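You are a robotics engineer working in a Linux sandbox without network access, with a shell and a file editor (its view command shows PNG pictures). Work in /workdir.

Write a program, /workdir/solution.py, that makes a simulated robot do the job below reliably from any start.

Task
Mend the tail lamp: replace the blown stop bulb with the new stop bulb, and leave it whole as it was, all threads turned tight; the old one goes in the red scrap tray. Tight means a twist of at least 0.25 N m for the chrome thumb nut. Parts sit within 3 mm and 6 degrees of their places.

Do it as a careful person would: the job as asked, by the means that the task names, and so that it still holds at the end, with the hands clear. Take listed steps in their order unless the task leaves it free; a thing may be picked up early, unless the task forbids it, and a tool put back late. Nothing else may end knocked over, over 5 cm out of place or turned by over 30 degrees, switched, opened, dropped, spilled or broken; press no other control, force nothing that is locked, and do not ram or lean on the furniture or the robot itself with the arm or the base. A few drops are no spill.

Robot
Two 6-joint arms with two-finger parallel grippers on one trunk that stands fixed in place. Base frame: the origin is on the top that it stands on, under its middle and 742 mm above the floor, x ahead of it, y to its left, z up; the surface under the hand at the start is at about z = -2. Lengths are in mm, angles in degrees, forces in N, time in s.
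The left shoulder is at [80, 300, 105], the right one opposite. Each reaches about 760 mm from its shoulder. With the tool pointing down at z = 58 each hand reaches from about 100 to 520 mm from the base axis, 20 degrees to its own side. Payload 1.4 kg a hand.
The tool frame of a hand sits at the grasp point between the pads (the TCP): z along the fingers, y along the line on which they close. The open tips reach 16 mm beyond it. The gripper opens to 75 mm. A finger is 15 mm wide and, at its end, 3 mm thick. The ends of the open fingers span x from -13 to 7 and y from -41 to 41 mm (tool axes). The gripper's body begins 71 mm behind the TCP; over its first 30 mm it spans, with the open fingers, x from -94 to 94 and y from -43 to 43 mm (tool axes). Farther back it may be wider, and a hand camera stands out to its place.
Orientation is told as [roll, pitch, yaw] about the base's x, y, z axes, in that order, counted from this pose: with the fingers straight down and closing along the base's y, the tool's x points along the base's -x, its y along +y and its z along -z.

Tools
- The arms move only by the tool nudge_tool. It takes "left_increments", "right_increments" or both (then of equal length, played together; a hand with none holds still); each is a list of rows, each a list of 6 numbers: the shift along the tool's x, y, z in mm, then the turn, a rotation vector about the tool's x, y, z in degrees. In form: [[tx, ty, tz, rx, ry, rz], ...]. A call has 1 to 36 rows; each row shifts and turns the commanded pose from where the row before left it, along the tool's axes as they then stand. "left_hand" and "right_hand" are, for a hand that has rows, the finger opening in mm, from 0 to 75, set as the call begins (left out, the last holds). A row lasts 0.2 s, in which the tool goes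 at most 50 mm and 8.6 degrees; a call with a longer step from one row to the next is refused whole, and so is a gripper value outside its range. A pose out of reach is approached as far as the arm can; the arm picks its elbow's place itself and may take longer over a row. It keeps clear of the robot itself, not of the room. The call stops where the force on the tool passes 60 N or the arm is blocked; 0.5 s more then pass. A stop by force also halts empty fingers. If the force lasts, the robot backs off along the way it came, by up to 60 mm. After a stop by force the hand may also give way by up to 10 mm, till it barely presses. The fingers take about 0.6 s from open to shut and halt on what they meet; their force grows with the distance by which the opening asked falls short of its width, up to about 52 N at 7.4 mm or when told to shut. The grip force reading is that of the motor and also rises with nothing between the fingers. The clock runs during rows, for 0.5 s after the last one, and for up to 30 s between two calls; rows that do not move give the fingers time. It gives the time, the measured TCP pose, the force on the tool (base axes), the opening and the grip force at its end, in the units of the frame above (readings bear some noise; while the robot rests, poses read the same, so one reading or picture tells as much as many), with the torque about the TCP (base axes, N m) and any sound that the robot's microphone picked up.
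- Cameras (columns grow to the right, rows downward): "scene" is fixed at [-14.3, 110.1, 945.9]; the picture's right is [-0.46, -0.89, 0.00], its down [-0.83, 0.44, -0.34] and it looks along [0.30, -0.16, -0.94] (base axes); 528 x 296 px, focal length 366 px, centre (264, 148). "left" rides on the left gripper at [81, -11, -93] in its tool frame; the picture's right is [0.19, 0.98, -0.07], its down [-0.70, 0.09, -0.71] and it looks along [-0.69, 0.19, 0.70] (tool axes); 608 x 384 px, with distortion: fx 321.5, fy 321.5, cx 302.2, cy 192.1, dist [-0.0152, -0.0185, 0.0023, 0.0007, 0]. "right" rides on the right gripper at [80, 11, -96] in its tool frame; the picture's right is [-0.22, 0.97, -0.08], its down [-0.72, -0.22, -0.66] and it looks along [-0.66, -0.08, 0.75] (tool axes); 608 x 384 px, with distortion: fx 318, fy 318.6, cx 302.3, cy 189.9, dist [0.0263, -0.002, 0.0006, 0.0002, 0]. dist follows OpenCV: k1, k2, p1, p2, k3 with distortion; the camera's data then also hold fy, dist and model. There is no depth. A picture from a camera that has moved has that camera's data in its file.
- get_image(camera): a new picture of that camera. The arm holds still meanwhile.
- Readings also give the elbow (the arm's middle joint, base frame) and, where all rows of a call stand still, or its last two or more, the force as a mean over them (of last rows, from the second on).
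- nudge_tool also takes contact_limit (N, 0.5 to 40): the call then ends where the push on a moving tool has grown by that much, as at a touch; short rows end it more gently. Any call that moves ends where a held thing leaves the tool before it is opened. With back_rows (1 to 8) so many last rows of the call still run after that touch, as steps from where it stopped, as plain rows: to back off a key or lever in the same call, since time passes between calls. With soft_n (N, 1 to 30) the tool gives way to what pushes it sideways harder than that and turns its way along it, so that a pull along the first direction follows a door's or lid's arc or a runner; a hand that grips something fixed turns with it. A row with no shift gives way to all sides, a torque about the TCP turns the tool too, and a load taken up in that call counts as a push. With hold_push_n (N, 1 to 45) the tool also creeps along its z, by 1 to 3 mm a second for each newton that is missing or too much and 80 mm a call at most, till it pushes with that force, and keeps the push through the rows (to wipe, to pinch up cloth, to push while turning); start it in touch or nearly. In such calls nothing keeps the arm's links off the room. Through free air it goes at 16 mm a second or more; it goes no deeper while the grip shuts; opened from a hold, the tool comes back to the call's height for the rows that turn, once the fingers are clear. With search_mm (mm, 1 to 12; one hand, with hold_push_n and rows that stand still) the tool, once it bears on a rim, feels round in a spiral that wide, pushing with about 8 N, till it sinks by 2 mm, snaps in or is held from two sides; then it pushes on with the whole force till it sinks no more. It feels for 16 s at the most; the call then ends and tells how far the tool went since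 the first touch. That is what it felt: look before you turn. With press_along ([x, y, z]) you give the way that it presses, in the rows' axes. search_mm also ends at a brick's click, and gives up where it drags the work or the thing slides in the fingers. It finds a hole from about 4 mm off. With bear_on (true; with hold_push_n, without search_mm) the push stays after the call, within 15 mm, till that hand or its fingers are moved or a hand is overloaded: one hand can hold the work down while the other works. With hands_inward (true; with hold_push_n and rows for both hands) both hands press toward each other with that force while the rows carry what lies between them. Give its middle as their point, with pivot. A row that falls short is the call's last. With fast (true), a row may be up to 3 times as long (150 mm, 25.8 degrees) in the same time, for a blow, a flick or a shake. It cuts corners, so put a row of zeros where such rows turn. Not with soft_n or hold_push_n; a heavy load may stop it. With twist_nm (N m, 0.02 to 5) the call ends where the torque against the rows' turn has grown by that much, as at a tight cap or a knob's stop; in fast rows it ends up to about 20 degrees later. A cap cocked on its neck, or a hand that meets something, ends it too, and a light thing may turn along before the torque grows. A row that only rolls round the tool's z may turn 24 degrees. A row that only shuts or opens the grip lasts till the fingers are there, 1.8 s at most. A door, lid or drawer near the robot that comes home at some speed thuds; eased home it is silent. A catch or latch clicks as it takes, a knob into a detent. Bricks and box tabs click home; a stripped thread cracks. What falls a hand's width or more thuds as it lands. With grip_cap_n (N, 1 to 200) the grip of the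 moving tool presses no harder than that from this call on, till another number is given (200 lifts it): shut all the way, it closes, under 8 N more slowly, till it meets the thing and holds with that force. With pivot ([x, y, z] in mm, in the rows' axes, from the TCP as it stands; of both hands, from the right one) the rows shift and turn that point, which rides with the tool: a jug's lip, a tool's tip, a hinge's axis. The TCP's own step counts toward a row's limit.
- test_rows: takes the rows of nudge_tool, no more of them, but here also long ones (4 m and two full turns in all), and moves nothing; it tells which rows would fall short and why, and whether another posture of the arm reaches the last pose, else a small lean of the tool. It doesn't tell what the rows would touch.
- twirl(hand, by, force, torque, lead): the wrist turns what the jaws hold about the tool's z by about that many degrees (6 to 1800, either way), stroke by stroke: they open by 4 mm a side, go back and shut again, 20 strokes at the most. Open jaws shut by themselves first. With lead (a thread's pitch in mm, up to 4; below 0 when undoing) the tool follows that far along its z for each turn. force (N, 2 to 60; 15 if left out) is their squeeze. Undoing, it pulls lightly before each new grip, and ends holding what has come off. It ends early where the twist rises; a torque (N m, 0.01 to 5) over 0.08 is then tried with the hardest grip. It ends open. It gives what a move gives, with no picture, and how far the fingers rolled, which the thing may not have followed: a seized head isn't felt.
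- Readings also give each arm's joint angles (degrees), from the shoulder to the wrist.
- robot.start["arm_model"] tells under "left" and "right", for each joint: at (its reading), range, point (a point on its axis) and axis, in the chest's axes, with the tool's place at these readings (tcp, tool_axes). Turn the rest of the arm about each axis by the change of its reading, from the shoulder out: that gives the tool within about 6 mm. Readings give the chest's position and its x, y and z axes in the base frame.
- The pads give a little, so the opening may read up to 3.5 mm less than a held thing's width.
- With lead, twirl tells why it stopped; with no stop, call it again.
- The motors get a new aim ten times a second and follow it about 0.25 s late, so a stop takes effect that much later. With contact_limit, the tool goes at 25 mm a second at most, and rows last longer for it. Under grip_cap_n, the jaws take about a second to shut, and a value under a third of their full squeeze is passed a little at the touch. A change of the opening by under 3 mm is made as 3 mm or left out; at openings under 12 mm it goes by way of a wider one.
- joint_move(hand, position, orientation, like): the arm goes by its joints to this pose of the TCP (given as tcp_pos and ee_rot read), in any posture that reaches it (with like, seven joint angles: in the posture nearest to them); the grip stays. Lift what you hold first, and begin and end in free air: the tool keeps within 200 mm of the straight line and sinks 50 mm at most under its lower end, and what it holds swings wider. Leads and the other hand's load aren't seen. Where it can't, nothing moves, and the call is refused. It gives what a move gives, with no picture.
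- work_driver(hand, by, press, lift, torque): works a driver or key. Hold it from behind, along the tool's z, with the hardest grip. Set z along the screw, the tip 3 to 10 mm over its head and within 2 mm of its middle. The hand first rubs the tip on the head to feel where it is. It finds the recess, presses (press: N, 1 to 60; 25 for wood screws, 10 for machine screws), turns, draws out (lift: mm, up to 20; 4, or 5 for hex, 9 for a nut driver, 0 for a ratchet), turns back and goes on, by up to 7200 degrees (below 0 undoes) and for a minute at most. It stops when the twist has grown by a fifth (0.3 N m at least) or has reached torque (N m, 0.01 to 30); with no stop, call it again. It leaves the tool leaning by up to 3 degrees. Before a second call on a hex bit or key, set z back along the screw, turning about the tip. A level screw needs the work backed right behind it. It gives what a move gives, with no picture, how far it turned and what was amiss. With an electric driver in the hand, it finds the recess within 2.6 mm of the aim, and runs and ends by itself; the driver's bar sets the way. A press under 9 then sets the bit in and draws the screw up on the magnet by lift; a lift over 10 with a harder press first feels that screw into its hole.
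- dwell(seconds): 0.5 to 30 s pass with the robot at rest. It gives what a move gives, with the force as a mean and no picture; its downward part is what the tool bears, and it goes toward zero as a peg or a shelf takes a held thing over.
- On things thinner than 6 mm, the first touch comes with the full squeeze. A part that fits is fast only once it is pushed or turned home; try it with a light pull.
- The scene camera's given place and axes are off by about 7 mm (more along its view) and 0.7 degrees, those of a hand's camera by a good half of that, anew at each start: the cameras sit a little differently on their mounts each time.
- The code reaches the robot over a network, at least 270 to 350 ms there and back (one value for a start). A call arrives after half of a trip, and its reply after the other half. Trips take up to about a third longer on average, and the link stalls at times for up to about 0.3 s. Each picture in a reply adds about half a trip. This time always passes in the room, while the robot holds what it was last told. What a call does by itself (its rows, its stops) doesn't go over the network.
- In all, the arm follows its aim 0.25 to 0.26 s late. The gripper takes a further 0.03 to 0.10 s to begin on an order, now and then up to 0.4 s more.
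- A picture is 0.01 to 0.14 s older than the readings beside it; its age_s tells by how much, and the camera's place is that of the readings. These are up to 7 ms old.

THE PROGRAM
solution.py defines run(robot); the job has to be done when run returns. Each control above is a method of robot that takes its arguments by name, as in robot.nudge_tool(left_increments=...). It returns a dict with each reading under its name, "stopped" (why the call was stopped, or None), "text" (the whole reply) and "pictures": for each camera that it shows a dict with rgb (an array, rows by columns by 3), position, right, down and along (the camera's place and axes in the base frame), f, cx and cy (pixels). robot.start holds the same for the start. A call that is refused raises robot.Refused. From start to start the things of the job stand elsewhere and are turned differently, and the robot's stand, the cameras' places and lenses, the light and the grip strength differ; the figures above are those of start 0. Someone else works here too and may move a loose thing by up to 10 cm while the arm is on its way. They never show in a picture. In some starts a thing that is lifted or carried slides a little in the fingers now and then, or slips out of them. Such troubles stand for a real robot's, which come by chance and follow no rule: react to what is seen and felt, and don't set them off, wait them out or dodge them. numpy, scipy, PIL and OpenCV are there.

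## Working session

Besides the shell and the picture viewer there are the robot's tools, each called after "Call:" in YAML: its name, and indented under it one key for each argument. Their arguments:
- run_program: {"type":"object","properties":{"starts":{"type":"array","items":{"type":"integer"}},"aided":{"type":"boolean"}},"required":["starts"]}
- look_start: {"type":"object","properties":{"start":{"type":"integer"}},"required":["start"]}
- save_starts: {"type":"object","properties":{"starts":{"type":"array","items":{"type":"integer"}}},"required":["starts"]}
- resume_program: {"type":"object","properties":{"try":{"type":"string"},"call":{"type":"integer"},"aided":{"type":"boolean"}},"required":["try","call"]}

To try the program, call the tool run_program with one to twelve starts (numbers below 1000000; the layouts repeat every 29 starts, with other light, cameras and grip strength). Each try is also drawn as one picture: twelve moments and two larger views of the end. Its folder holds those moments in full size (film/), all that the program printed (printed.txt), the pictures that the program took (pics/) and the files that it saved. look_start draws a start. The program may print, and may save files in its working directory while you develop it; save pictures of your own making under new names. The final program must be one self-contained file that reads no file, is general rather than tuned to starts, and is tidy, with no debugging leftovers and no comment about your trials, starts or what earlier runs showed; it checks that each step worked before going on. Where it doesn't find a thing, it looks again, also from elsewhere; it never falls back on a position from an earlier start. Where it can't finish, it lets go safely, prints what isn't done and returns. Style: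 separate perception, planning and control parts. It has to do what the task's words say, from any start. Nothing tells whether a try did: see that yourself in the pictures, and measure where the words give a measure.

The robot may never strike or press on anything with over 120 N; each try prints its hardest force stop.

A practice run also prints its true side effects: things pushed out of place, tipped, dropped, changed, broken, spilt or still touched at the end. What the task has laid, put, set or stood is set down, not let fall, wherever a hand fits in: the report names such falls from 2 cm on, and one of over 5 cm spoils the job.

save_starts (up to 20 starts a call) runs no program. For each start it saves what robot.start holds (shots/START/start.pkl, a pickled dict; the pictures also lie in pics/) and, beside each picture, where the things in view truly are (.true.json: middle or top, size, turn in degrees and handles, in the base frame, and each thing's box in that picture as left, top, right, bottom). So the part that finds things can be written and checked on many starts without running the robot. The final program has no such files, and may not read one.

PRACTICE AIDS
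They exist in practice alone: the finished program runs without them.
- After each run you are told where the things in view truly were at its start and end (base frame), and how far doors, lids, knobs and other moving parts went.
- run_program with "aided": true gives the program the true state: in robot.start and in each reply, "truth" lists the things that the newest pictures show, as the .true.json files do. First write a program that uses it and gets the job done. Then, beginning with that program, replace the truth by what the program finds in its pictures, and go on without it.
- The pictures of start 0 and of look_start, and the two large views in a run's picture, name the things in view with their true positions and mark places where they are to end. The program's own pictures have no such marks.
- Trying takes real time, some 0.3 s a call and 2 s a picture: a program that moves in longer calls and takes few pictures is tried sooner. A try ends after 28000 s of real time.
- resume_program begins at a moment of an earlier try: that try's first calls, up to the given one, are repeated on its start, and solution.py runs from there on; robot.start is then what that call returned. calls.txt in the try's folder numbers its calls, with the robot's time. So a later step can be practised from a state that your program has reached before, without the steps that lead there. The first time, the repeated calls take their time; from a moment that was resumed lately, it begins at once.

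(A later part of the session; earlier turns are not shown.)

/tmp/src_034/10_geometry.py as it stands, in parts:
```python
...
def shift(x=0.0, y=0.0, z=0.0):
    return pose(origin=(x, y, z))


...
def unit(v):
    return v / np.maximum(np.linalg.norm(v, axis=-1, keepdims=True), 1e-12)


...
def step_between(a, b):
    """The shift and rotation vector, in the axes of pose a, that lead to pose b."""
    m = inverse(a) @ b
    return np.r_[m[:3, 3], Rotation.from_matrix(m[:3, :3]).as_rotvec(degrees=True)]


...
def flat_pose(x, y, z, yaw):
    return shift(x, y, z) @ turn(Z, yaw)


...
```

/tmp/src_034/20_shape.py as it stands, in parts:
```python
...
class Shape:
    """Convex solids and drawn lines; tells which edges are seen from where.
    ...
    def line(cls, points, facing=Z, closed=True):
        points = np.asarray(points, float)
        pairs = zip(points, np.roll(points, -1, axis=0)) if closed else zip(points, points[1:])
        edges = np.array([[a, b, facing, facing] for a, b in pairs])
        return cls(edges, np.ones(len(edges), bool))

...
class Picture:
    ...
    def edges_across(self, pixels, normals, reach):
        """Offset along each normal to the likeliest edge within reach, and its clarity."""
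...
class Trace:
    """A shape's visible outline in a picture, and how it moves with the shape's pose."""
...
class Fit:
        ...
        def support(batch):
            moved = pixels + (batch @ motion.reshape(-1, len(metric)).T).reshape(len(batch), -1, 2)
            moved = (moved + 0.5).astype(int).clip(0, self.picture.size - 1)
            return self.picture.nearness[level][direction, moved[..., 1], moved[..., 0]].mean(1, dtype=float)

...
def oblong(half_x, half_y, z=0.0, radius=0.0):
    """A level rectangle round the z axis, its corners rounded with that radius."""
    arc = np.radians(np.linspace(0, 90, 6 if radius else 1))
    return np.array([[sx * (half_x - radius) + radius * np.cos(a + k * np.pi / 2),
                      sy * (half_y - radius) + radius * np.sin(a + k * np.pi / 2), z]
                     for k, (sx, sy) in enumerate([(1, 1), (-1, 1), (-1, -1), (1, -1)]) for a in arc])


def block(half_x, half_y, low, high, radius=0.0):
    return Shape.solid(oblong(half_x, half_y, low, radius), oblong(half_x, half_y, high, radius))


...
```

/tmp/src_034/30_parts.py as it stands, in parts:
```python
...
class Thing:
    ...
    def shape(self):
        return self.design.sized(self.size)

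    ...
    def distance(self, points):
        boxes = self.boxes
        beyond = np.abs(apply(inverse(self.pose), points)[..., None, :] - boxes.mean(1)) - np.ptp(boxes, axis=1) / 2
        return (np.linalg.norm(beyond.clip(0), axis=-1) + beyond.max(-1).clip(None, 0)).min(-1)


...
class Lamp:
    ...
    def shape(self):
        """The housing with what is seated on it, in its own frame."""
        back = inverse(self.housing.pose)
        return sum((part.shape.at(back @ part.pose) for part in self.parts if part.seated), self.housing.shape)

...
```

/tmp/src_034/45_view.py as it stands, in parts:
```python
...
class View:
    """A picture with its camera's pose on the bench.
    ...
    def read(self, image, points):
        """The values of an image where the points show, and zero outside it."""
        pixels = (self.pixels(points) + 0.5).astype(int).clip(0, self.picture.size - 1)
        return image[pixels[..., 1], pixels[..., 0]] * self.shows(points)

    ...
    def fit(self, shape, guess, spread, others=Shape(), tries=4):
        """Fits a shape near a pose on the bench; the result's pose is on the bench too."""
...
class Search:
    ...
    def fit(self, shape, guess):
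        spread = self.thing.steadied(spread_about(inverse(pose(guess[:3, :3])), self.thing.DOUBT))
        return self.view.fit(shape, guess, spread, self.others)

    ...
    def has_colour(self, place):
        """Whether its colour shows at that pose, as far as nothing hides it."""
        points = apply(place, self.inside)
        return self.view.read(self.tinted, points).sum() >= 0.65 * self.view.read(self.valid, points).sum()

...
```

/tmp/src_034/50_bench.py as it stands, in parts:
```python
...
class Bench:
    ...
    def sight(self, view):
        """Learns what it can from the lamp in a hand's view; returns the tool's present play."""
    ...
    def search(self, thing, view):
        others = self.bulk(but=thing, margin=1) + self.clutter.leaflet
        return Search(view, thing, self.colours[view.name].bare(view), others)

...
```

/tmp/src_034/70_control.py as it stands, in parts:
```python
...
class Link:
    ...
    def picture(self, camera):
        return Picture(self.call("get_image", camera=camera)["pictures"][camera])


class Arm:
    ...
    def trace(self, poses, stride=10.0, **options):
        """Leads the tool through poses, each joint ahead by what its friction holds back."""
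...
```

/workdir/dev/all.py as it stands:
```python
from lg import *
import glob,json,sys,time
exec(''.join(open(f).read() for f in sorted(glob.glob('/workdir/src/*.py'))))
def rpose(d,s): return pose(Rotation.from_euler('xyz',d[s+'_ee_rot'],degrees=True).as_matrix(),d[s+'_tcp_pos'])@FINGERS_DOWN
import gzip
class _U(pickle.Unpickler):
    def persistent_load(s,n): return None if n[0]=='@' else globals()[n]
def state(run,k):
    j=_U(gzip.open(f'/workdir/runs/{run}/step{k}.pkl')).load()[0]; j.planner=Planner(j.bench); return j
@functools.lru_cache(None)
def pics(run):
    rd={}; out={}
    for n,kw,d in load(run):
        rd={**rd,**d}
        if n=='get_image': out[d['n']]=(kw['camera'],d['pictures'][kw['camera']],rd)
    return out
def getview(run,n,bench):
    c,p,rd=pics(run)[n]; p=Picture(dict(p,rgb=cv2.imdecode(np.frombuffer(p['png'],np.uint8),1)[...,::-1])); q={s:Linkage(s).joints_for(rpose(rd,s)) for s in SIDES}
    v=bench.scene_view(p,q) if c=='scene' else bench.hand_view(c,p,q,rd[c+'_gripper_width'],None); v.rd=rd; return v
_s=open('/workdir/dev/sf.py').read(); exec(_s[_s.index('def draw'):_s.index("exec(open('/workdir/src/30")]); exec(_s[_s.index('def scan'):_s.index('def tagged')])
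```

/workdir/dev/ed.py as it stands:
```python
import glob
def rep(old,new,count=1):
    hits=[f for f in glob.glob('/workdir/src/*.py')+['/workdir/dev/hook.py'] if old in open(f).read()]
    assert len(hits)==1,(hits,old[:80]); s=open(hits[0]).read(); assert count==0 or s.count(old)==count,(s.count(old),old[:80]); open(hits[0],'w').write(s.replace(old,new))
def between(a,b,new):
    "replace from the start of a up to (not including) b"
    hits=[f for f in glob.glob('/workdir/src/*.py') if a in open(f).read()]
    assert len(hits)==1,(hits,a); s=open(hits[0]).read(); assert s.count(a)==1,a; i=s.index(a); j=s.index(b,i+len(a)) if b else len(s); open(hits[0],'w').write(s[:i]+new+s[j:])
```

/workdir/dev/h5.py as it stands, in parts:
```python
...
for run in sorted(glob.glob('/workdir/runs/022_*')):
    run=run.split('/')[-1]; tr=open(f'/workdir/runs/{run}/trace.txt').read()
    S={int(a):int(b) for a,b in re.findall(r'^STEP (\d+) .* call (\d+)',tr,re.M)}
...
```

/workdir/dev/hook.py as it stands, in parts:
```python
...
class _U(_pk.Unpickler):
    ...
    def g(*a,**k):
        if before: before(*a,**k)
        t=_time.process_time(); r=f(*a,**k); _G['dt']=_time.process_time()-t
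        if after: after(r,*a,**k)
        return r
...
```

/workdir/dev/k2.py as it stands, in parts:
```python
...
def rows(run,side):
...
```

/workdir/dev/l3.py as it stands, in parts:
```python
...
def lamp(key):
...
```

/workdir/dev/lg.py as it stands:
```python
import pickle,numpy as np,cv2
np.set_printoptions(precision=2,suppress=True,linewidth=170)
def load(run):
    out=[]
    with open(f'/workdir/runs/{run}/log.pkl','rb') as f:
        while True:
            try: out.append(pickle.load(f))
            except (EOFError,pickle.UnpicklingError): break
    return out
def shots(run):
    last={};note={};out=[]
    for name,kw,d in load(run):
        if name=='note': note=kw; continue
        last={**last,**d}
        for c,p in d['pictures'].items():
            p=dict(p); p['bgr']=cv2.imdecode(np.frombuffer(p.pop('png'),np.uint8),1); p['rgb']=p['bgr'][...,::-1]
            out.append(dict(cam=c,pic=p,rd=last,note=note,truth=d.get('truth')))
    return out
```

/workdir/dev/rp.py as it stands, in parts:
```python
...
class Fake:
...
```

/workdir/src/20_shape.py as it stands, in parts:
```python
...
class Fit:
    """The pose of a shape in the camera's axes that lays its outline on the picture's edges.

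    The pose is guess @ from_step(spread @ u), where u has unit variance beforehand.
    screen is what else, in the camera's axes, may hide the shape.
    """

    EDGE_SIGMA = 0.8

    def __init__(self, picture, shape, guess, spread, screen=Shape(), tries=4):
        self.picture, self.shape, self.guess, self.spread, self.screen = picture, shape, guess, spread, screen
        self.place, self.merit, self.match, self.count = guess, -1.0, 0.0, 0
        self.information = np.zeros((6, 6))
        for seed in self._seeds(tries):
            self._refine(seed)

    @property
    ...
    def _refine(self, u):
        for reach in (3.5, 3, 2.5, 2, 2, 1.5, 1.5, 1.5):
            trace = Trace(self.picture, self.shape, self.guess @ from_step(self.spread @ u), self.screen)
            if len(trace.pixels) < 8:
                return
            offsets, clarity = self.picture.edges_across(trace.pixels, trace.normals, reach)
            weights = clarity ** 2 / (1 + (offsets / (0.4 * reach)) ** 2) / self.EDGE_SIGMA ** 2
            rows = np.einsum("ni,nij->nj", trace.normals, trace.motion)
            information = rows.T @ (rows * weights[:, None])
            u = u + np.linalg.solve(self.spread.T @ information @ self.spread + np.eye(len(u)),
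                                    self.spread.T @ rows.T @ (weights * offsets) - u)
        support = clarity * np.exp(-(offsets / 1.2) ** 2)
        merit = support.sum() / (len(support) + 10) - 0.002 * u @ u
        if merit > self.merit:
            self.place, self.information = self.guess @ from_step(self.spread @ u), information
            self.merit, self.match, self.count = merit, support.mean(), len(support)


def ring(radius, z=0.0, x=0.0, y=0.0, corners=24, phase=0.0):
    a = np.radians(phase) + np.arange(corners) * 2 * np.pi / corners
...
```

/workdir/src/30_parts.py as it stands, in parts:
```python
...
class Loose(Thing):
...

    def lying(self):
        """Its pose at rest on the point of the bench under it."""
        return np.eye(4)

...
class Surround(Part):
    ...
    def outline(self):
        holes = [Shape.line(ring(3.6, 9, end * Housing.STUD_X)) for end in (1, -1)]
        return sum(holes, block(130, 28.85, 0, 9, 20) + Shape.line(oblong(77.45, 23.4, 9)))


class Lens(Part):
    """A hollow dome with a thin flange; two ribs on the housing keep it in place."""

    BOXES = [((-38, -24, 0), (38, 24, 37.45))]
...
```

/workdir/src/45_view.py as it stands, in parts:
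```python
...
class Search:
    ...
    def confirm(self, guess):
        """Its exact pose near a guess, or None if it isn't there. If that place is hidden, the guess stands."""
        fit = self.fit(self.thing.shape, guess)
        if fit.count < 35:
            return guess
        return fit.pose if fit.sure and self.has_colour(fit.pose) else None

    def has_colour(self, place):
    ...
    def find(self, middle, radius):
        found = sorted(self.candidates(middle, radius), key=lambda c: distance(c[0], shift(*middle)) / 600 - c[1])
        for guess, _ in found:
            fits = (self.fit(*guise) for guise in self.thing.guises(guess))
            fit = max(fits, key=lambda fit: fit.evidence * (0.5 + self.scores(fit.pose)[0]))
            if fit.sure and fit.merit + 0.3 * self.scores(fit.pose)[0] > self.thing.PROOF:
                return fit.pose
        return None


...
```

```bash
cd /workdir/dev && cat > u1.py <<'E'
from all import *
import re,os
def ends(f):
    t=Trace(f.picture,f.shape,f.place,f.screen)
    if len(t.pixels)<8: return 0,0
    o,c=f.picture.edges_across(t.pixels,t.normals,1.5); s=c*np.exp(-(o/1.2)**2)
    w=np.abs((unit(t.motion[:,:,0])*t.normals).sum(1))>0.6
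    return s[w].sum()/(w.sum()+5),w.sum()
for run in sys.argv[1:]:
    run=os.path.basename(run)
    if not os.path.exists(f'/workdir/runs/{run}/step8.pkl'): continue
    try: j=state(run,8)
    except Exception as e: print(run,'nostate'); continue
    b=j.bench; p=b.lamp.surround; on=False; out=[]
    for l in open(f'/workdir/runs/{run}/trace.txt'):
        if l.startswith('STEP'): on=l.split()[1]=='8'
        m=re.match(r'confirm surround (\d+) m\S+ score (\S+) \[([^\]]*)\] tilt \S+ yaw (\S+) \[',l)
        if on and m:
            v=getview(run,int(m.group(1)),b); b.sight(v); g=flat_pose(*map(float,m.group(3).split()),float(m.group(4))); s=b.search(p,v)
            for dx in (0,-90,-55,-30,30,55,90):
                f=s.fit(p.shape,g@shift(dx)); e=ends(f)
                out.append(f'[{step_between(g,f.pose)[0]:.0f} m{f.merit:.2f} e{e[0]:.2f}/{e[1]}]')
    print(run[:3]+run[9:],*out,flush=True); pics.cache_clear()
E
time python u1.py ../runs/03[346]*
```

```text
033177 [0 m0.88 e0.81/44] [-83 m0.61 e0.01/54] [-55 m0.72 e0.22/50] [-27 m0.73 e0.02/47] [30 m0.63 e0.00/65] [55 m0.56 e0.19/54] [81 m0.37 e0.00/107]
033180 [0 m0.79 e0.74/47] [-90 m0.54 e0.08/57] [-56 m0.65 e0.30/52] [-27 m0.64 e0.06/49] [22 m0.61 e0.09/40] [57 m0.52 e0.23/46] [75 m0.41 e0.08/46]
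033184 [0 m0.86 e0.83/67] [-83 m0.31 e0.03/122] [-50 m0.47 e0.20/124] [-19 m0.62 e0.04/65] [25 m0.71 e0.02/45] [51 m0.70 e0.23/48] [79 m0.59 e0.03/53]
033186 [0 m0.84 e0.75/45] [-87 m0.32 e0.03/127] [-50 m0.52 e0.14/66] [-28 m0.58 e0.00/64] [26 m0.70 e0.02/47] [50 m0.70 e0.22/51] [87 m0.56 e0.01/54]
033188 [0 m0.83 e0.68/55] [-84 m0.34 e0.03/114] [-44 m0.50 e0.02/76] [-25 m0.60 e0.02/70] [26 m0.71 e0.03/49] [57 m0.70 e0.20/56] [81 m0.62 e0.05/59]
033191 [-0 m0.88 e0.81/43] [-80 m0.60 e0.09/55] [-54 m0.74 e0.30/52] [-20 m0.73 e0.13/47] [25 m0.66 e0.10/41] [54 m0.55 e0.23/65] [82 m0.38 e0.10/81]
033202 [0 m0.84 e0.78/43] [-91 m0.58 e0.04/56] [-53 m0.69 e0.20/50] [-24 m0.70 e0.01/47] [22 m0.61 e0.04/66] [54 m0.49 e0.15/75] [86 m0.34 e0.03/109]
034175 [0 m0.79 e0.79/45] [-79 m0.45 e0.06/54] [-53 m0.58 e0.25/52] [-18 m0.64 e0.19/47] [19 m0.61 e0.20/43] [54 m0.52 e0.21/44] [78 m0.42 e0.16/53]
034202 [0 m0.85 e0.80/44] [-83 m0.60 e0.04/55] [-52 m0.70 e0.24/51] [-27 m0.70 e0.02/48] [21 m0.61 e0.04/66] [54 m0.50 e0.15/67] [86 m0.35 e0.03/106]
034205 [2 m0.84 e0.84/72] [-81 m0.56 e0.08/53] [-51 m0.65 e0.21/52] [-15 m0.68 e0.18/48] [24 m0.62 e0.18/70] [53 m0.50 e0.29/111] [83 m0.38 e0.14/102]
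034207 [-0 m0.85 e0.84/61] [-81 m0.31 e0.02/130] [-52 m0.50 e0.25/99] [-20 m0.61 e0.02/73] [15 m0.69 e0.14/47] [52 m0.67 e0.24/52] [77 m0.56 e0.01/53]
034209 [-0 m0.82 e0.81/49] [-82 m0.54 e0.13/62] [-57 m0.65 e0.25/56] [-20 m0.68 e0.12/52] [21 m0.63 e0.08/48] [57 m0.52 e0.20/69] [82 m0.36 e0.09/120]
034211 [-0 m0.81 e0.76/45] [-80 m0.37 e0.04/56] [-55 m0.50 e0.15/64] [-22 m0.61 e0.03/41] [28 m0.65 e0.05/51] [54 m0.64 e0.20/53] [82 m0.51 e0.06/58]
034213 [0 m0.83 e0.82/42] [-81 m0.31 e0.02/122] [-51 m0.50 e0.16/65] [-19 m0.59 e0.04/57] [25 m0.66 e0.02/44] [50 m0.66 e0.22/48] [85 m0.55 e0.06/52]
034215 [0 m0.83 e0.75/46] [-84 m0.36 e0.02/100] [-49 m0.51 e0.12/74] [-32 m0.58 e0.02/64] [33 m0.69 e0.06/46] [50 m0.69 e0.24/46] [86 m0.58 e0.03/55]
036219 [-0 m0.65 e0.22/46] [-78 m0.53 e0.03/85] [-56 m0.78 e0.77/69] [-41 m0.65 e0.20/71] [17 m0.61 e0.20/48] [49 m0.54 e0.02/56] [85 m0.45 e0.00/60]
036306 [0 m0.71 e0.68/47] [-88 m0.29 e0.03/83] [-57 m0.42 e0.13/69] [-30 m0.51 e0.01/40] [13 m0.60 e0.35/48] [57 m0.57 e0.20/58] [70 m0.49 e0.19/61]
real	1m13.815s
user	1m34.442s
sys	0m0.898s
```

```bash
cd /workdir/dev && cat > u2.py <<'E'
import re,glob,numpy as np
R=[]
for f in sorted(glob.glob('/workdir/runs/0[23]*/trace.txt')):
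    step=0; rel=None; piv=0
    for l in open(f):
        if l.startswith('STEP'): step=int(l.split()[1])
        m=re.search(r'size ([\d.]+)',l)
        if m: size=float(m.group(1))
        if l.startswith('hover'): piv=0; hov=True
        if l.startswith('release'): hov=False
        m=re.match(r'inhand (.*?) \[\(.*?\)\] \[([^\]]*)\]',l)
        if m and step>=6 and hov:
            piv+=float(m.group(2).split()[4])
            if abs(piv)>6: print('PIV',f.split('/')[3],step,m.group(1),round(piv,1))
        m=re.match(r'release nut.*vs seat \[([^\]]*)\]',l)
        if m and step>=9: rel=float(m.group(1).split()[2])
        m=re.match(r'inseat nut.*? \[([^\]]*)\]  ERR \[([^\]]*)\]',l)
        if m:
            h=float(m.group(1).split()[2]); e=float(m.group(2).split()[2])
            R.append((size,step,np.nan if rel is None else rel,h,h-e,'NO' in l)); rel=None
R=np.array(R)
for lo in range(240,290,8):
    s=R[(R[:,0]>=lo)&(R[:,0]<lo+8)&(R[:,5]==0)]
    a=s[(s[:,2]<20)&(s[:,2]>0)]; t=s[(s[:,1]>=9)&(s[:,4]<3)]; u=s[s[:,1]<=2]
    st=lambda v:f'{v.mean():.1f} [{v.min():.1f},{v.max():.1f}]' if len(v) else '-'
    print(lo,len(a),'rel',st(a[:,2]),'seen',st(a[:,3]),'true',st(a[:,4]),'| tight seen',st(t[:,3]),'true',st(t[:,4]),'| start',st(u[:,3]))
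print(R[R[:,5]==1])
E
python u2.py; grep -n "LANDING\|\.height\b" ../src/30_parts.py ../src/60_planning.py
```

```text
PIV 036_start219 8 surround -15.1
PIV 036_start219 8 surround -30.4
PIV 036_start219 8 surround -30.4
PIV 036_start219 8 surround -30.4
240 17 rel 6.0 [4.9,7.1] seen 5.5 [3.3,7.4] true 5.2 [4.3,6.6] | tight seen -0.3 [-2.6,1.3] true -0.3 [-0.7,0.5] | start 0.1 [-0.7,1.4]
248 14 rel 6.1 [5.2,7.3] seen 5.2 [3.6,7.6] true 5.1 [4.2,6.3] | tight seen -0.1 [-1.7,1.2] true -0.5 [-1.0,0.3] | start 0.1 [-1.3,1.4]
256 15 rel 6.4 [5.2,7.8] seen 5.6 [4.9,6.7] true 5.5 [4.9,6.3] | tight seen 0.0 [-1.1,0.9] true -0.5 [-1.1,0.1] | start 0.8 [-0.8,6.5]
264 20 rel 6.7 [4.6,7.9] seen 6.0 [4.1,8.0] true 5.7 [4.4,6.8] | tight seen -0.3 [-1.4,1.2] true -0.4 [-0.7,-0.1] | start 0.0 [-0.8,0.9]
272 4 rel 8.0 [7.3,8.6] seen 7.1 [6.5,8.2] true 6.3 [6.1,6.4] | tight seen 0.1 [-1.0,1.1] true 0.2 [0.1,0.3] | start 0.2 [-0.4,1.0]
280 16 rel 7.4 [6.0,9.6] seen 6.2 [4.6,8.2] true 6.2 [5.0,7.8] | tight seen 0.5 [-0.8,1.2] true -0.0 [-0.3,0.2] | start 0.2 [-0.9,1.8]
288 0 rel - seen - true - | tight seen - true - | start -
[[ 2.583e+02  0.000e+00        nan  6.730e+00 -1.170e+00  1.000e+00]
 [ 2.583e+02  0.000e+00        nan  1.610e+00 -1.190e+00  1.000e+00]
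 [ 2.583e+02  0.000e+00        nan  6.640e+00 -1.160e+00  1.000e+00]
 [ 2.583e+02  0.000e+00        nan  9.800e-01 -6.212e+01  1.000e+00]
 [ 2.583e+02  0.000e+00        nan  9.900e-01 -6.211e+01  1.000e+00]
 [ 2.583e+02  0.000e+00        nan  8.650e+00 -6.215e+01  1.000e+00]
 [ 2.583e+02  0.000e+00        nan -2.480e+00 -1.180e+00  1.000e+00]
 [ 2.583e+02  0.000e+00        nan  5.400e-01 -1.160e+00  1.000e+00]
 [ 2.583e+02  0.000e+00        nan -3.480e+00 -1.180e+00  1.000e+00]
 [ 2.583e+02  0.000e+00        nan  2.790e+00 -1.210e+00  1.000e+00]
 [ 2.583e+02  0.000e+00        nan  1.470e+00 -1.130e+00  1.000e+00]
 [ 2.583e+02  0.000e+00        nan  1.203e+01 -1.170e+00  1.000e+00]
 [ 2.581e+02  0.000e+00        nan  8.800e-01 -5.712e+01  1.000e+00]
 [ 2.581e+02  0.000e+00        nan  1.460e+00 -5.714e+01  1.000e+00]
 [ 2.581e+02  0.000e+00        nan -9.600e-01 -5.716e+01  1.000e+00]
 [ 2.578e+02  0.000e+00        nan  8.550e+00 -1.050e+00  1.000e+00]
 [ 2.578e+02  0.000e+00        nan  8.470e+00 -1.030e+00  1.000e+00]
 [ 2.578e+02  0.000e+00        nan  8.770e+00 -1.030e+00  1.000e+00]
 [ 2.577e+02  0.000e+00        nan  3.700e-01 -6.203e+01  1.000e+00]
 [ 2.577e+02  0.000e+00        nan  4.580e+00 -6.202e+01  1.000e+00]
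 [ 2.577e+02  0.000e+00        nan  8.990e+00 -6.201e+01  1.000e+00]
 [ 2.576e+02  0.000e+00        nan  3.710e+00  4.010e+00  1.000e+00]
 [ 2.576e+02  0.000e+00        nan  3.750e+00  4.050e+00  1.000e+00]
 [ 2.576e+02  0.000e+00        nan  8.300e+00  4.000e+00  1.000e+00]
 [ 2.487e+02  1.000e+00        nan  0.000e+00  2.000e-01  1.000e+00]
 [ 2.612e+02  9.000e+00        nan  7.760e+00 -6.224e+01  1.000e+00]
 [ 2.612e+02  9.000e+00        nan  3.090e+00 -6.231e+01  1.000e+00]
 [ 2.612e+02  9.000e+00        nan  1.110e+00 -6.229e+01  1.000e+00]
 [ 2.611e+02  9.000e+00        nan  6.710e+00 -6.219e+01  1.000e+00]
 [ 2.611e+02  9.000e+00        nan  3.020e+00 -6.218e+01  1.000e+00]
 [ 2.611e+02  9.000e+00        nan  5.140e+00 -6.226e+01  1.000e+00]
 [ 2.609e+02  9.000e+00        nan  7.870e+00 -6.223e+01  1.000e+00]
 [ 2.609e+02  9.000e+00        nan  2.870e+00 -6.223e+01  1.000e+00]
 [ 2.609e+02  9.000e+00        nan  6.800e-01 -6.222e+01  1.000e+00]
 [ 2.608e+02  9.000e+00        nan  8.260e+00 -6.214e+01  1.000e+00]
 [ 2.608e+02  9.000e+00        nan  2.930e+00 -6.217e+01  1.000e+00]
 [ 2.608e+02  9.000e+00        nan  8.900e-01 -6.221e+01  1.000e+00]
 [ 2.607e+02  9.000e+00        nan  7.670e+00 -6.213e+01  1.000e+00]
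 [ 2.607e+02  9.000e+00        nan  2.760e+00 -6.214e+01  1.000e+00]
 [ 2.607e+02  9.000e+00        nan  9.700e-01 -6.213e+01  1.000e+00]
 [ 2.502e+02  1.000e+01  8.020e+00  3.890e+00  1.290e+00  1.000e+00]
 [ 2.502e+02  1.000e+01        nan  1.040e+00  1.240e+00  1.000e+00]
 [ 2.501e+02  1.000e+01        nan -1.540e+00  1.260e+00  1.000e+00]
 [ 2.501e+02  1.000e+01        nan  1.384e+01  1.240e+00  1.000e+00]
 [ 2.501e+02  1.000e+01        nan  8.800e-01  1.280e+00  1.000e+00]
 [ 2.501e+02  1.000e+01        nan -6.700e-01  1.230e+00  1.000e+00]]
../src/30_parts.py:168:    what holds it in place; LANDING above it, it comes to rest when it is put on.
../src/30_parts.py:175:    ROOM, LANDING, SPAN, PRECISION, TUMBLES = 16.0, 0.0, 0.0, 0.35, []
../src/30_parts.py:261:    SEAT_HEIGHT, RISE, ENTRY, LANDING, PITCH = 61.7, 30.0, 10.9, 5.5, 0.9
../src/30_parts.py:333:    SEAT_HEIGHT, RISE, ENTRY, LANDING, PRECISION = 66.2, 34.0, 16.1, 3.5, 0.45
```

```bash
cd /workdir/dev && cat > u3.py <<'E'
import re,glob,numpy as np
R=[]
for f in sorted(glob.glob('/workdir/runs/0[23]*/trace.txt')):
    step=0; L=open(f).read().split('\n'); L=[l for l in L if not l.startswith('  ')]
    for i,l in enumerate(L):
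        if l.startswith('STEP'): step=int(l.split()[1])
        m=re.search(r'size ([\d.]+)',l)
        if m: size=float(m.group(1))/260
        m=re.match(r'ease at \[([^\]]*)\]',l)
        if m and step>=6 and L[i-1][:3] in('dip','rub'):
            v=np.array(m.group(1).split(),float); rel=L[i+1].startswith('release')
            ok=rel and not any('TROUBLE' in x for x in L[i:i+10])
            R.append((min(step,9),np.hypot(*v[:2]),v[2]/size,rel,ok))
R=np.array(R)
for s in (6,7,8,9):
    r=R[R[:,0]==s]; print('step',s)
    a=r[r[:,4]==1]; print(' ok',len(a),'lat',np.sort(a[:,1])[-6:].round(1),'h',np.sort(a[:,2])[-6:].round(1))
    print(' released bad',r[(r[:,3]==1)&(r[:,4]==0)][:,1:3].round(1).tolist())
    b=r[r[:,3]==0]; print(' not',len(b),b[np.argsort(b[:,2])][:16,1:3].round(1).tolist())
E
python u3.py; sed -n 160,252p ../src/30_parts.py
```

```text
step 6
 ok 47 lat [2.5 2.6 2.7 2.8 3.  3.3] h [3.  3.  3.1 3.1 3.3 3.5]
 released bad []
 not 33 [[1.2, 15.0], [0.6, 15.2], [2.2, 15.5], [2.0, 15.6], [2.5, 15.6], [1.1, 15.7], [8.0, 15.9], [6.4, 15.9], [0.7, 16.0], [1.5, 16.1], [6.3, 16.1], [5.0, 16.1], [2.5, 16.1], [6.9, 16.2], [1.0, 16.2], [1.3, 16.2]]
step 7
 ok 46 lat [1.8 1.8 2.  2.1 2.3 2.4] h [2.  2.  2.  2.1 2.1 2.1]
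 released bad []
 not 2 [[1.1, 4.1], [1.5, 4.8]]
step 8
 ok 45 lat [1.8 1.8 1.9 2.  2.6 3. ] h [0.6 0.6 0.6 0.7 0.7 0.8]
 released bad []
 not 6 [[0.2, 18.1], [1.2, 20.0], [2.5, 20.1], [1.0, 20.5], [1.9, 21.1], [1.8, 25.1]]
step 9
 ok 86 lat [2.4 2.4 2.5 2.7 2.8 2.8] h [7.6 7.6 7.6 8.1 8.3 8.5]
 released bad [[9.2, 7.6]]
 not 23 [[7.4, 9.3], [0.9, 11.1], [1.7, 11.6], [3.1, 11.6], [0.5, 11.6], [0.4, 12.2], [1.4, 12.4], [1.7, 12.4], [0.6, 12.5], [4.2, 12.5], [0.4, 12.6], [0.8, 12.6], [0.7, 12.6], [0.8, 12.7], [1.5, 12.7], [0.5, 12.8]]
        return cv2.morphologyEx(red, cv2.MORPH_CLOSE, np.ones((reach, reach)))


class Part(Loose):
    """A piece of the lamp.

    The fingers take it across WIDTH with the force SQUEEZE, GRIP_HEIGHT above its underside, after
    opening by ROOM more. RISE above its seat it is clear of the lamp; ENTRY above it, it meets
    what holds it in place; LANDING above it, it comes to rest when it is put on.
    It may lie off by SLACK in the fingers and by PLAY in its seat. To go in, its tip and its
    ends, SPAN from the tip, have to be lined up to within PRECISION. In that unit, AIMS tell
    where it is tried in turn, along and across the camera's line of sight. Once it has fallen,
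    it may also lie turned over by one of the TUMBLES.
    """

    ROOM, LANDING, SPAN, PRECISION, TUMBLES = 16.0, 0.0, 0.0, 0.35, []
    AIMS = [(0, 0), (0, 0), (5, 0), (-5, 0), (0, 4), (0, -4), (10, 0), (-10, 0)]
    tip = np.zeros(3)

    def __init__(self, name, housing, x, seated=True):
        self.housing, self.x, self.seated = housing, x, seated
        super().__init__(name, self.seat if seated else None)

    @property
    def size(self):
        return self.housing.size

    @property
    def seat(self):
        return self.housing.pose @ shift(self.x * self.size, 0, self.SEAT_HEIGHT * self.size)

    @property
    def height(self):
        """How far it is above its seat."""
        return self.pose[2, 3] - self.seat[2, 3]

    @property
    def width(self):
        return self.WIDTH * self.size

    @property
    def opening(self):
        return min(self.width + self.ROOM, 75.0)

    def go_astray(self):
        """Notes that it may now lie anyhow, somewhere near its pose."""
        self.seated, self.fallen = False, True

    def about_middle(self, rotation):
        return shift(*self.middle) @ rotation @ shift(*-self.middle)

    def lowest(self, place):
        return apply(place, self.shape.edges[:, :2])[..., 2].min()

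    def resting(self, rotation):
        """Its pose when it is turned so and touches the bench, with its middle over the origin."""
        return shift(*-apply(rotation, self.middle)[:2], -self.lowest(rotation)) @ rotation

    @property
    def perched(self):
        """Whether it lies on something other than the bench."""
        return self.lowest(self.pose) > 12 or 8 < angle_between(self.pose[:3, 2], Z) < 55

    def guises(self, guess):
        base = flat_pose(*apply(guess, self.middle)[:2], 0, heading(guess[:3, 0]))
        return super().guises(guess) + [(self.shape, base @ self.resting(turn(Z, yaw) @ turn(*tumble)))
                                        for tumble in self.TUMBLES * self.fallen for yaw in range(0, 360, 20)]

    def mishaps(self, count):
        """Random poses in which it may have come to lie on the lamp, below where it was."""
        rng, lamp = np.random.default_rng(0), self.housing.pose
        last = inverse(lamp) @ self.pose
        for spread in np.linspace(0, 1.5, count):
            rest = turn(*self.TUMBLES[rng.integers(len(self.TUMBLES))]) if self.TUMBLES and rng.random() < 0.5 \
                else pose(self.lying()[:3, :3])
            swerve = spread * rng.normal(0, 1400 / self.SPAN) if self.SPAN else rng.uniform(0, 360)
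            yaw = heading(last[:3, 0]) + swerve
            tilt = from_step(rng.normal(size=6) * spread * [0, 0, 0, 14, 14, 0])
            x, y = np.clip(apply(last, self.middle)[:2] + spread * rng.normal(0, [25, 16]), [-135, -32], [135, 32])
            level = rng.choice([55, 55, 55, 87]) * self.size - self.SPAN * abs((tilt @ turn(Z, yaw))[2, 0]) * 0.7
            yield lamp @ shift(x, y, level) @ self.resting(tilt @ turn(Z, yaw) @ rest)

    def odd_grasps(self):
        return [shift(*self.middle) @ turn(Y, pitch) @ shift(z=12) @ FINGERS_DOWN for pitch in range(45, 316, 15)]

    def grasps(self):
        """Poses of the tool in its frame, each with a cost and whether it can be seated so."""
        grasps = [(shift(z=self.GRIP_HEIGHT - 10 + abs(pitch) / 10) @ turn(Y, pitch) @ shift(z=10) @ FINGERS_DOWN,
                   abs(pitch) / 4, True) for pitch in (0, -10, 10, -20, 20, -30)]
        grasps += [(grasp, 8, False) for grasp in self.odd_grasps() if self.pose[2, 2] < 0.85]
        return grasps + [(turn(Z, 180) @ grasp, *rest) for grasp, *rest in grasps if self.WAYS == 1]
```

```bash
cd /workdir/dev && cat rp.py; cat > e1.py <<'E'
from ed import *
rep('''    screen is what else, in the camera's axes, may hide the shape.
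    """

    EDGE_SIGMA''','''    screen is what else, in the camera's axes, may hide the shape.
    match is the share of the outline that lies on edges, and crosswise that of its parts across the shape's x.
    """

    EDGE_SIGMA''')
rep('''        self.place, self.merit, self.match, self.count = guess, -1.0, 0.0, 0
''','''        self.place, self.merit, self.match, self.crosswise, self.count = guess, -1.0, 0.0, 0.0, 0
''')
rep('''            self.merit, self.match, self.count = merit, support.mean(), len(support)
''','''            self.merit, self.match, self.count = merit, support.mean(), len(support)
            across = np.abs(rows[:, 0]) > 0.6 * np.linalg.norm(trace.motion[..., 0], axis=1)
            self.crosswise = support[across].sum() / (across.sum() + 5)
''')
rep('''    def lying(self):
        """Its pose at rest on the point''','''    def trusts(self, fit):
        """Whether a fit of its shape tells where it is."""
        return fit.sure

    def lying(self):
        """Its pose at rest on the point''')
rep('''        return sum(holes, block(130, 28.85, 0, 9, 20) + Shape.line(oblong(77.45, 23.4, 9)))
''','''        return sum(holes, block(130, 28.85, 0, 9, 20) + Shape.line(oblong(77.45, 23.4, 9)))

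    def trusts(self, fit):
        """Its long edges match wherever it lies along them, so its ends have to match as well."""
        return fit.sure and fit.crosswise > 0.6 * fit.match
''')
rep('''        return fit.pose if fit.sure and self.has_colour(fit.pose) else None
''','''        there = self.thing.trusts(fit) and distance(fit.pose, guess) < 14 and self.has_colour(fit.pose)
        return fit.pose if there else None
''')
rep("            if fit.sure and fit.merit + 0.3","            if self.thing.trusts(fit) and fit.merit + 0.3")
E
python e1.py
```

```text
from all import *
import resource
class Fake:
    class Refused(Exception): pass
    def __init__(s,run):
        s.f=open(f'/workdir/runs/{run}/log.pkl','rb'); s.start=s.nxt()[1]; s.n=0
    def nxt(s):
        while True:
            n,kw,d=pickle.load(s.f)
            if n not in('fit','note'): break
        for p in d['pictures'].values(): p['rgb']=cv2.imdecode(np.frombuffer(p.pop('png'),np.uint8),1)[...,::-1]
        return n,d
    def __getattr__(s,name):
        def call(**kw):
            n,d=s.nxt(); s.n+=1
            if n!=name: raise SystemExit(f'diverged at {s.n} {n} {name} {mem()}')
            return d
        return call
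def w(cls,name):
    f=getattr(cls,name)
    def g(*a,**k):
        r=f(*a,**k); print(name,mem()); return r
    setattr(cls,name,g)
if __name__=='__main__':
    for c,n in((Worker,'__init__'),(Worker,'sweep'),(Bench,'__init__'),(Bench,'calibrate'),(Bench,'learn_colours'),(Bench,'map_clutter'),(Worker,'survey'),(Bench,'leads'),(Worker,'find'),(Repair,'attempt')): w(c,n)
    print(mem()); run(Fake(sys.argv[1]))
```

```bash
cd /workdir; diff -r /tmp/src_034 src; cat dev/ed.py
```

```text
diff -r /tmp/src_034/20_shape.py src/20_shape.py
196a197
>     match is the share of the outline that lies on edges, and crosswise that of its parts across the shape's x.
203c204
<         self.place, self.merit, self.match, self.count = guess, -1.0, 0.0, 0
---
>         self.place, self.merit, self.match, self.crosswise, self.count = guess, -1.0, 0.0, 0.0, 0
273a275,276
>             across = np.abs(rows[:, 0]) > 0.6 * np.linalg.norm(trace.motion[..., 0], axis=1)
>             self.crosswise = support[across].sum() / (across.sum() + 5)
diff -r /tmp/src_034/30_parts.py src/30_parts.py
112a113,116
>     def trusts(self, fit):
>         """Whether a fit of its shape tells where it is."""
>         return fit.sure
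> 
285a290,293
> 
>     def trusts(self, fit):
>         """Its long edges match wherever it lies along them, so its ends have to match as well."""
>         return fit.sure and fit.crosswise > 0.6 * fit.match
diff -r /tmp/src_034/45_view.py src/45_view.py
182c182,183
<         return fit.pose if fit.sure and self.has_colour(fit.pose) else None
---
>         there = self.thing.trusts(fit) and distance(fit.pose, guess) < 14 and self.has_colour(fit.pose)
>         return fit.pose if there else None
194c195
<             if fit.sure and fit.merit + 0.3 * self.scores(fit.pose)[0] > self.thing.PROOF:
---
>             if self.thing.trusts(fit) and fit.merit + 0.3 * self.scores(fit.pose)[0] > self.thing.PROOF:
import glob
def rep(old,new,count=1):
    hits=[f for f in glob.glob('/workdir/src/*.py')+['/workdir/dev/hook.py'] if old in open(f).read()]
    assert len(hits)==1,(hits,old[:80]); s=open(hits[0]).read(); assert count==0 or s.count(old)==count,(s.count(old),old[:80]); open(hits[0],'w').write(s.replace(old,new))
def between(a,b,new):
    "replace from the start of a up to (not including) b"
    hits=[f for f in glob.glob('/workdir/src/*.py') if a in open(f).read()]
    assert len(hits)==1,(hits,a); s=open(hits[0]).read(); assert s.count(a)==1,a; i=s.index(a); j=s.index(b,i+len(a)) if b else len(s); open(hits[0],'w').write(s[:i]+new+s[j:])
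```

```bash
cd /workdir/dev && cat > u4.py <<'E'
from rp import *
out=[]
f0=View.fit
def fit(s,shape,*a,**k):
    r=f0(s,shape,*a,**k); fr=sys._getframe(1); who=fr.f_code.co_name; 
    if who in('<listcomp>','fit'): fr=fr.f_back
    if fr.f_code.co_name=='<genexpr>': fr=fr.f_back
    L=fr.f_locals; t=L.get('part') or getattr(L.get('self'),'thing',None)
    if isinstance(t,Surround): out.append(f'{fr.f_code.co_name[:3]}{r.match:.2f}/{r.crosswise/max(r.match,.01):.2f}')
    return r
View.fit=fit
try: run(Fake(sys.argv[1]))
except SystemExit as e: out.append(str(e))
print(sys.argv[1],*out)
E
export OMP_NUM_THREADS=1 OPENBLAS_NUM_THREADS=1; time (printf '%s\n' 034_start175 034_start209 034_start213 036_start306 036_start219 034_start205 | timeout 560 xargs -P2 -n1 python u4.py)
```

```text
034_start209 fol0.73/1.00 fol0.73/1.01 fol0.78/1.01 fol0.78/1.01 con0.83/0.97 fin0.74/1.04 con0.84/0.92 fol0.78/1.03 fol0.78/1.02 fol0.76/0.98 fol0.76/0.98 fol0.78/0.89 fol0.78/0.88 hei0.80/0.90
034_start175 fol0.69/1.09 fol0.69/1.09 fol0.76/1.01 fol0.76/1.01 con0.81/1.00 fin0.78/0.96 con0.82/0.97 fol0.77/1.00 fol0.77/0.99 fol0.69/1.09 fol0.69/1.09 fol0.77/0.68 fol0.77/0.66 hei0.77/0.82
036_start306 fol0.71/1.00 fol0.71/1.00 fol0.71/0.92 fol0.71/0.92 con0.70/0.97 fin0.74/0.85 con0.73/0.92 fol0.72/0.87 fol0.72/0.87 fol0.66/1.05 fol0.67/1.04 fol0.71/0.88 fol0.71/0.88 hei0.65/0.91
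034_start213 fol0.81/0.98 fol0.81/0.98 fol0.77/1.04 fol0.77/1.04 con0.85/0.96 fin0.85/0.87 con0.86/0.96 fol0.77/1.01 fol0.77/1.01 fol0.82/1.01 fol0.82/0.99 fol0.81/1.03 fol0.81/1.03 hei0.61/0.50
real	9m20.014s
user	16m33.133s
sys	0m5.312s
```

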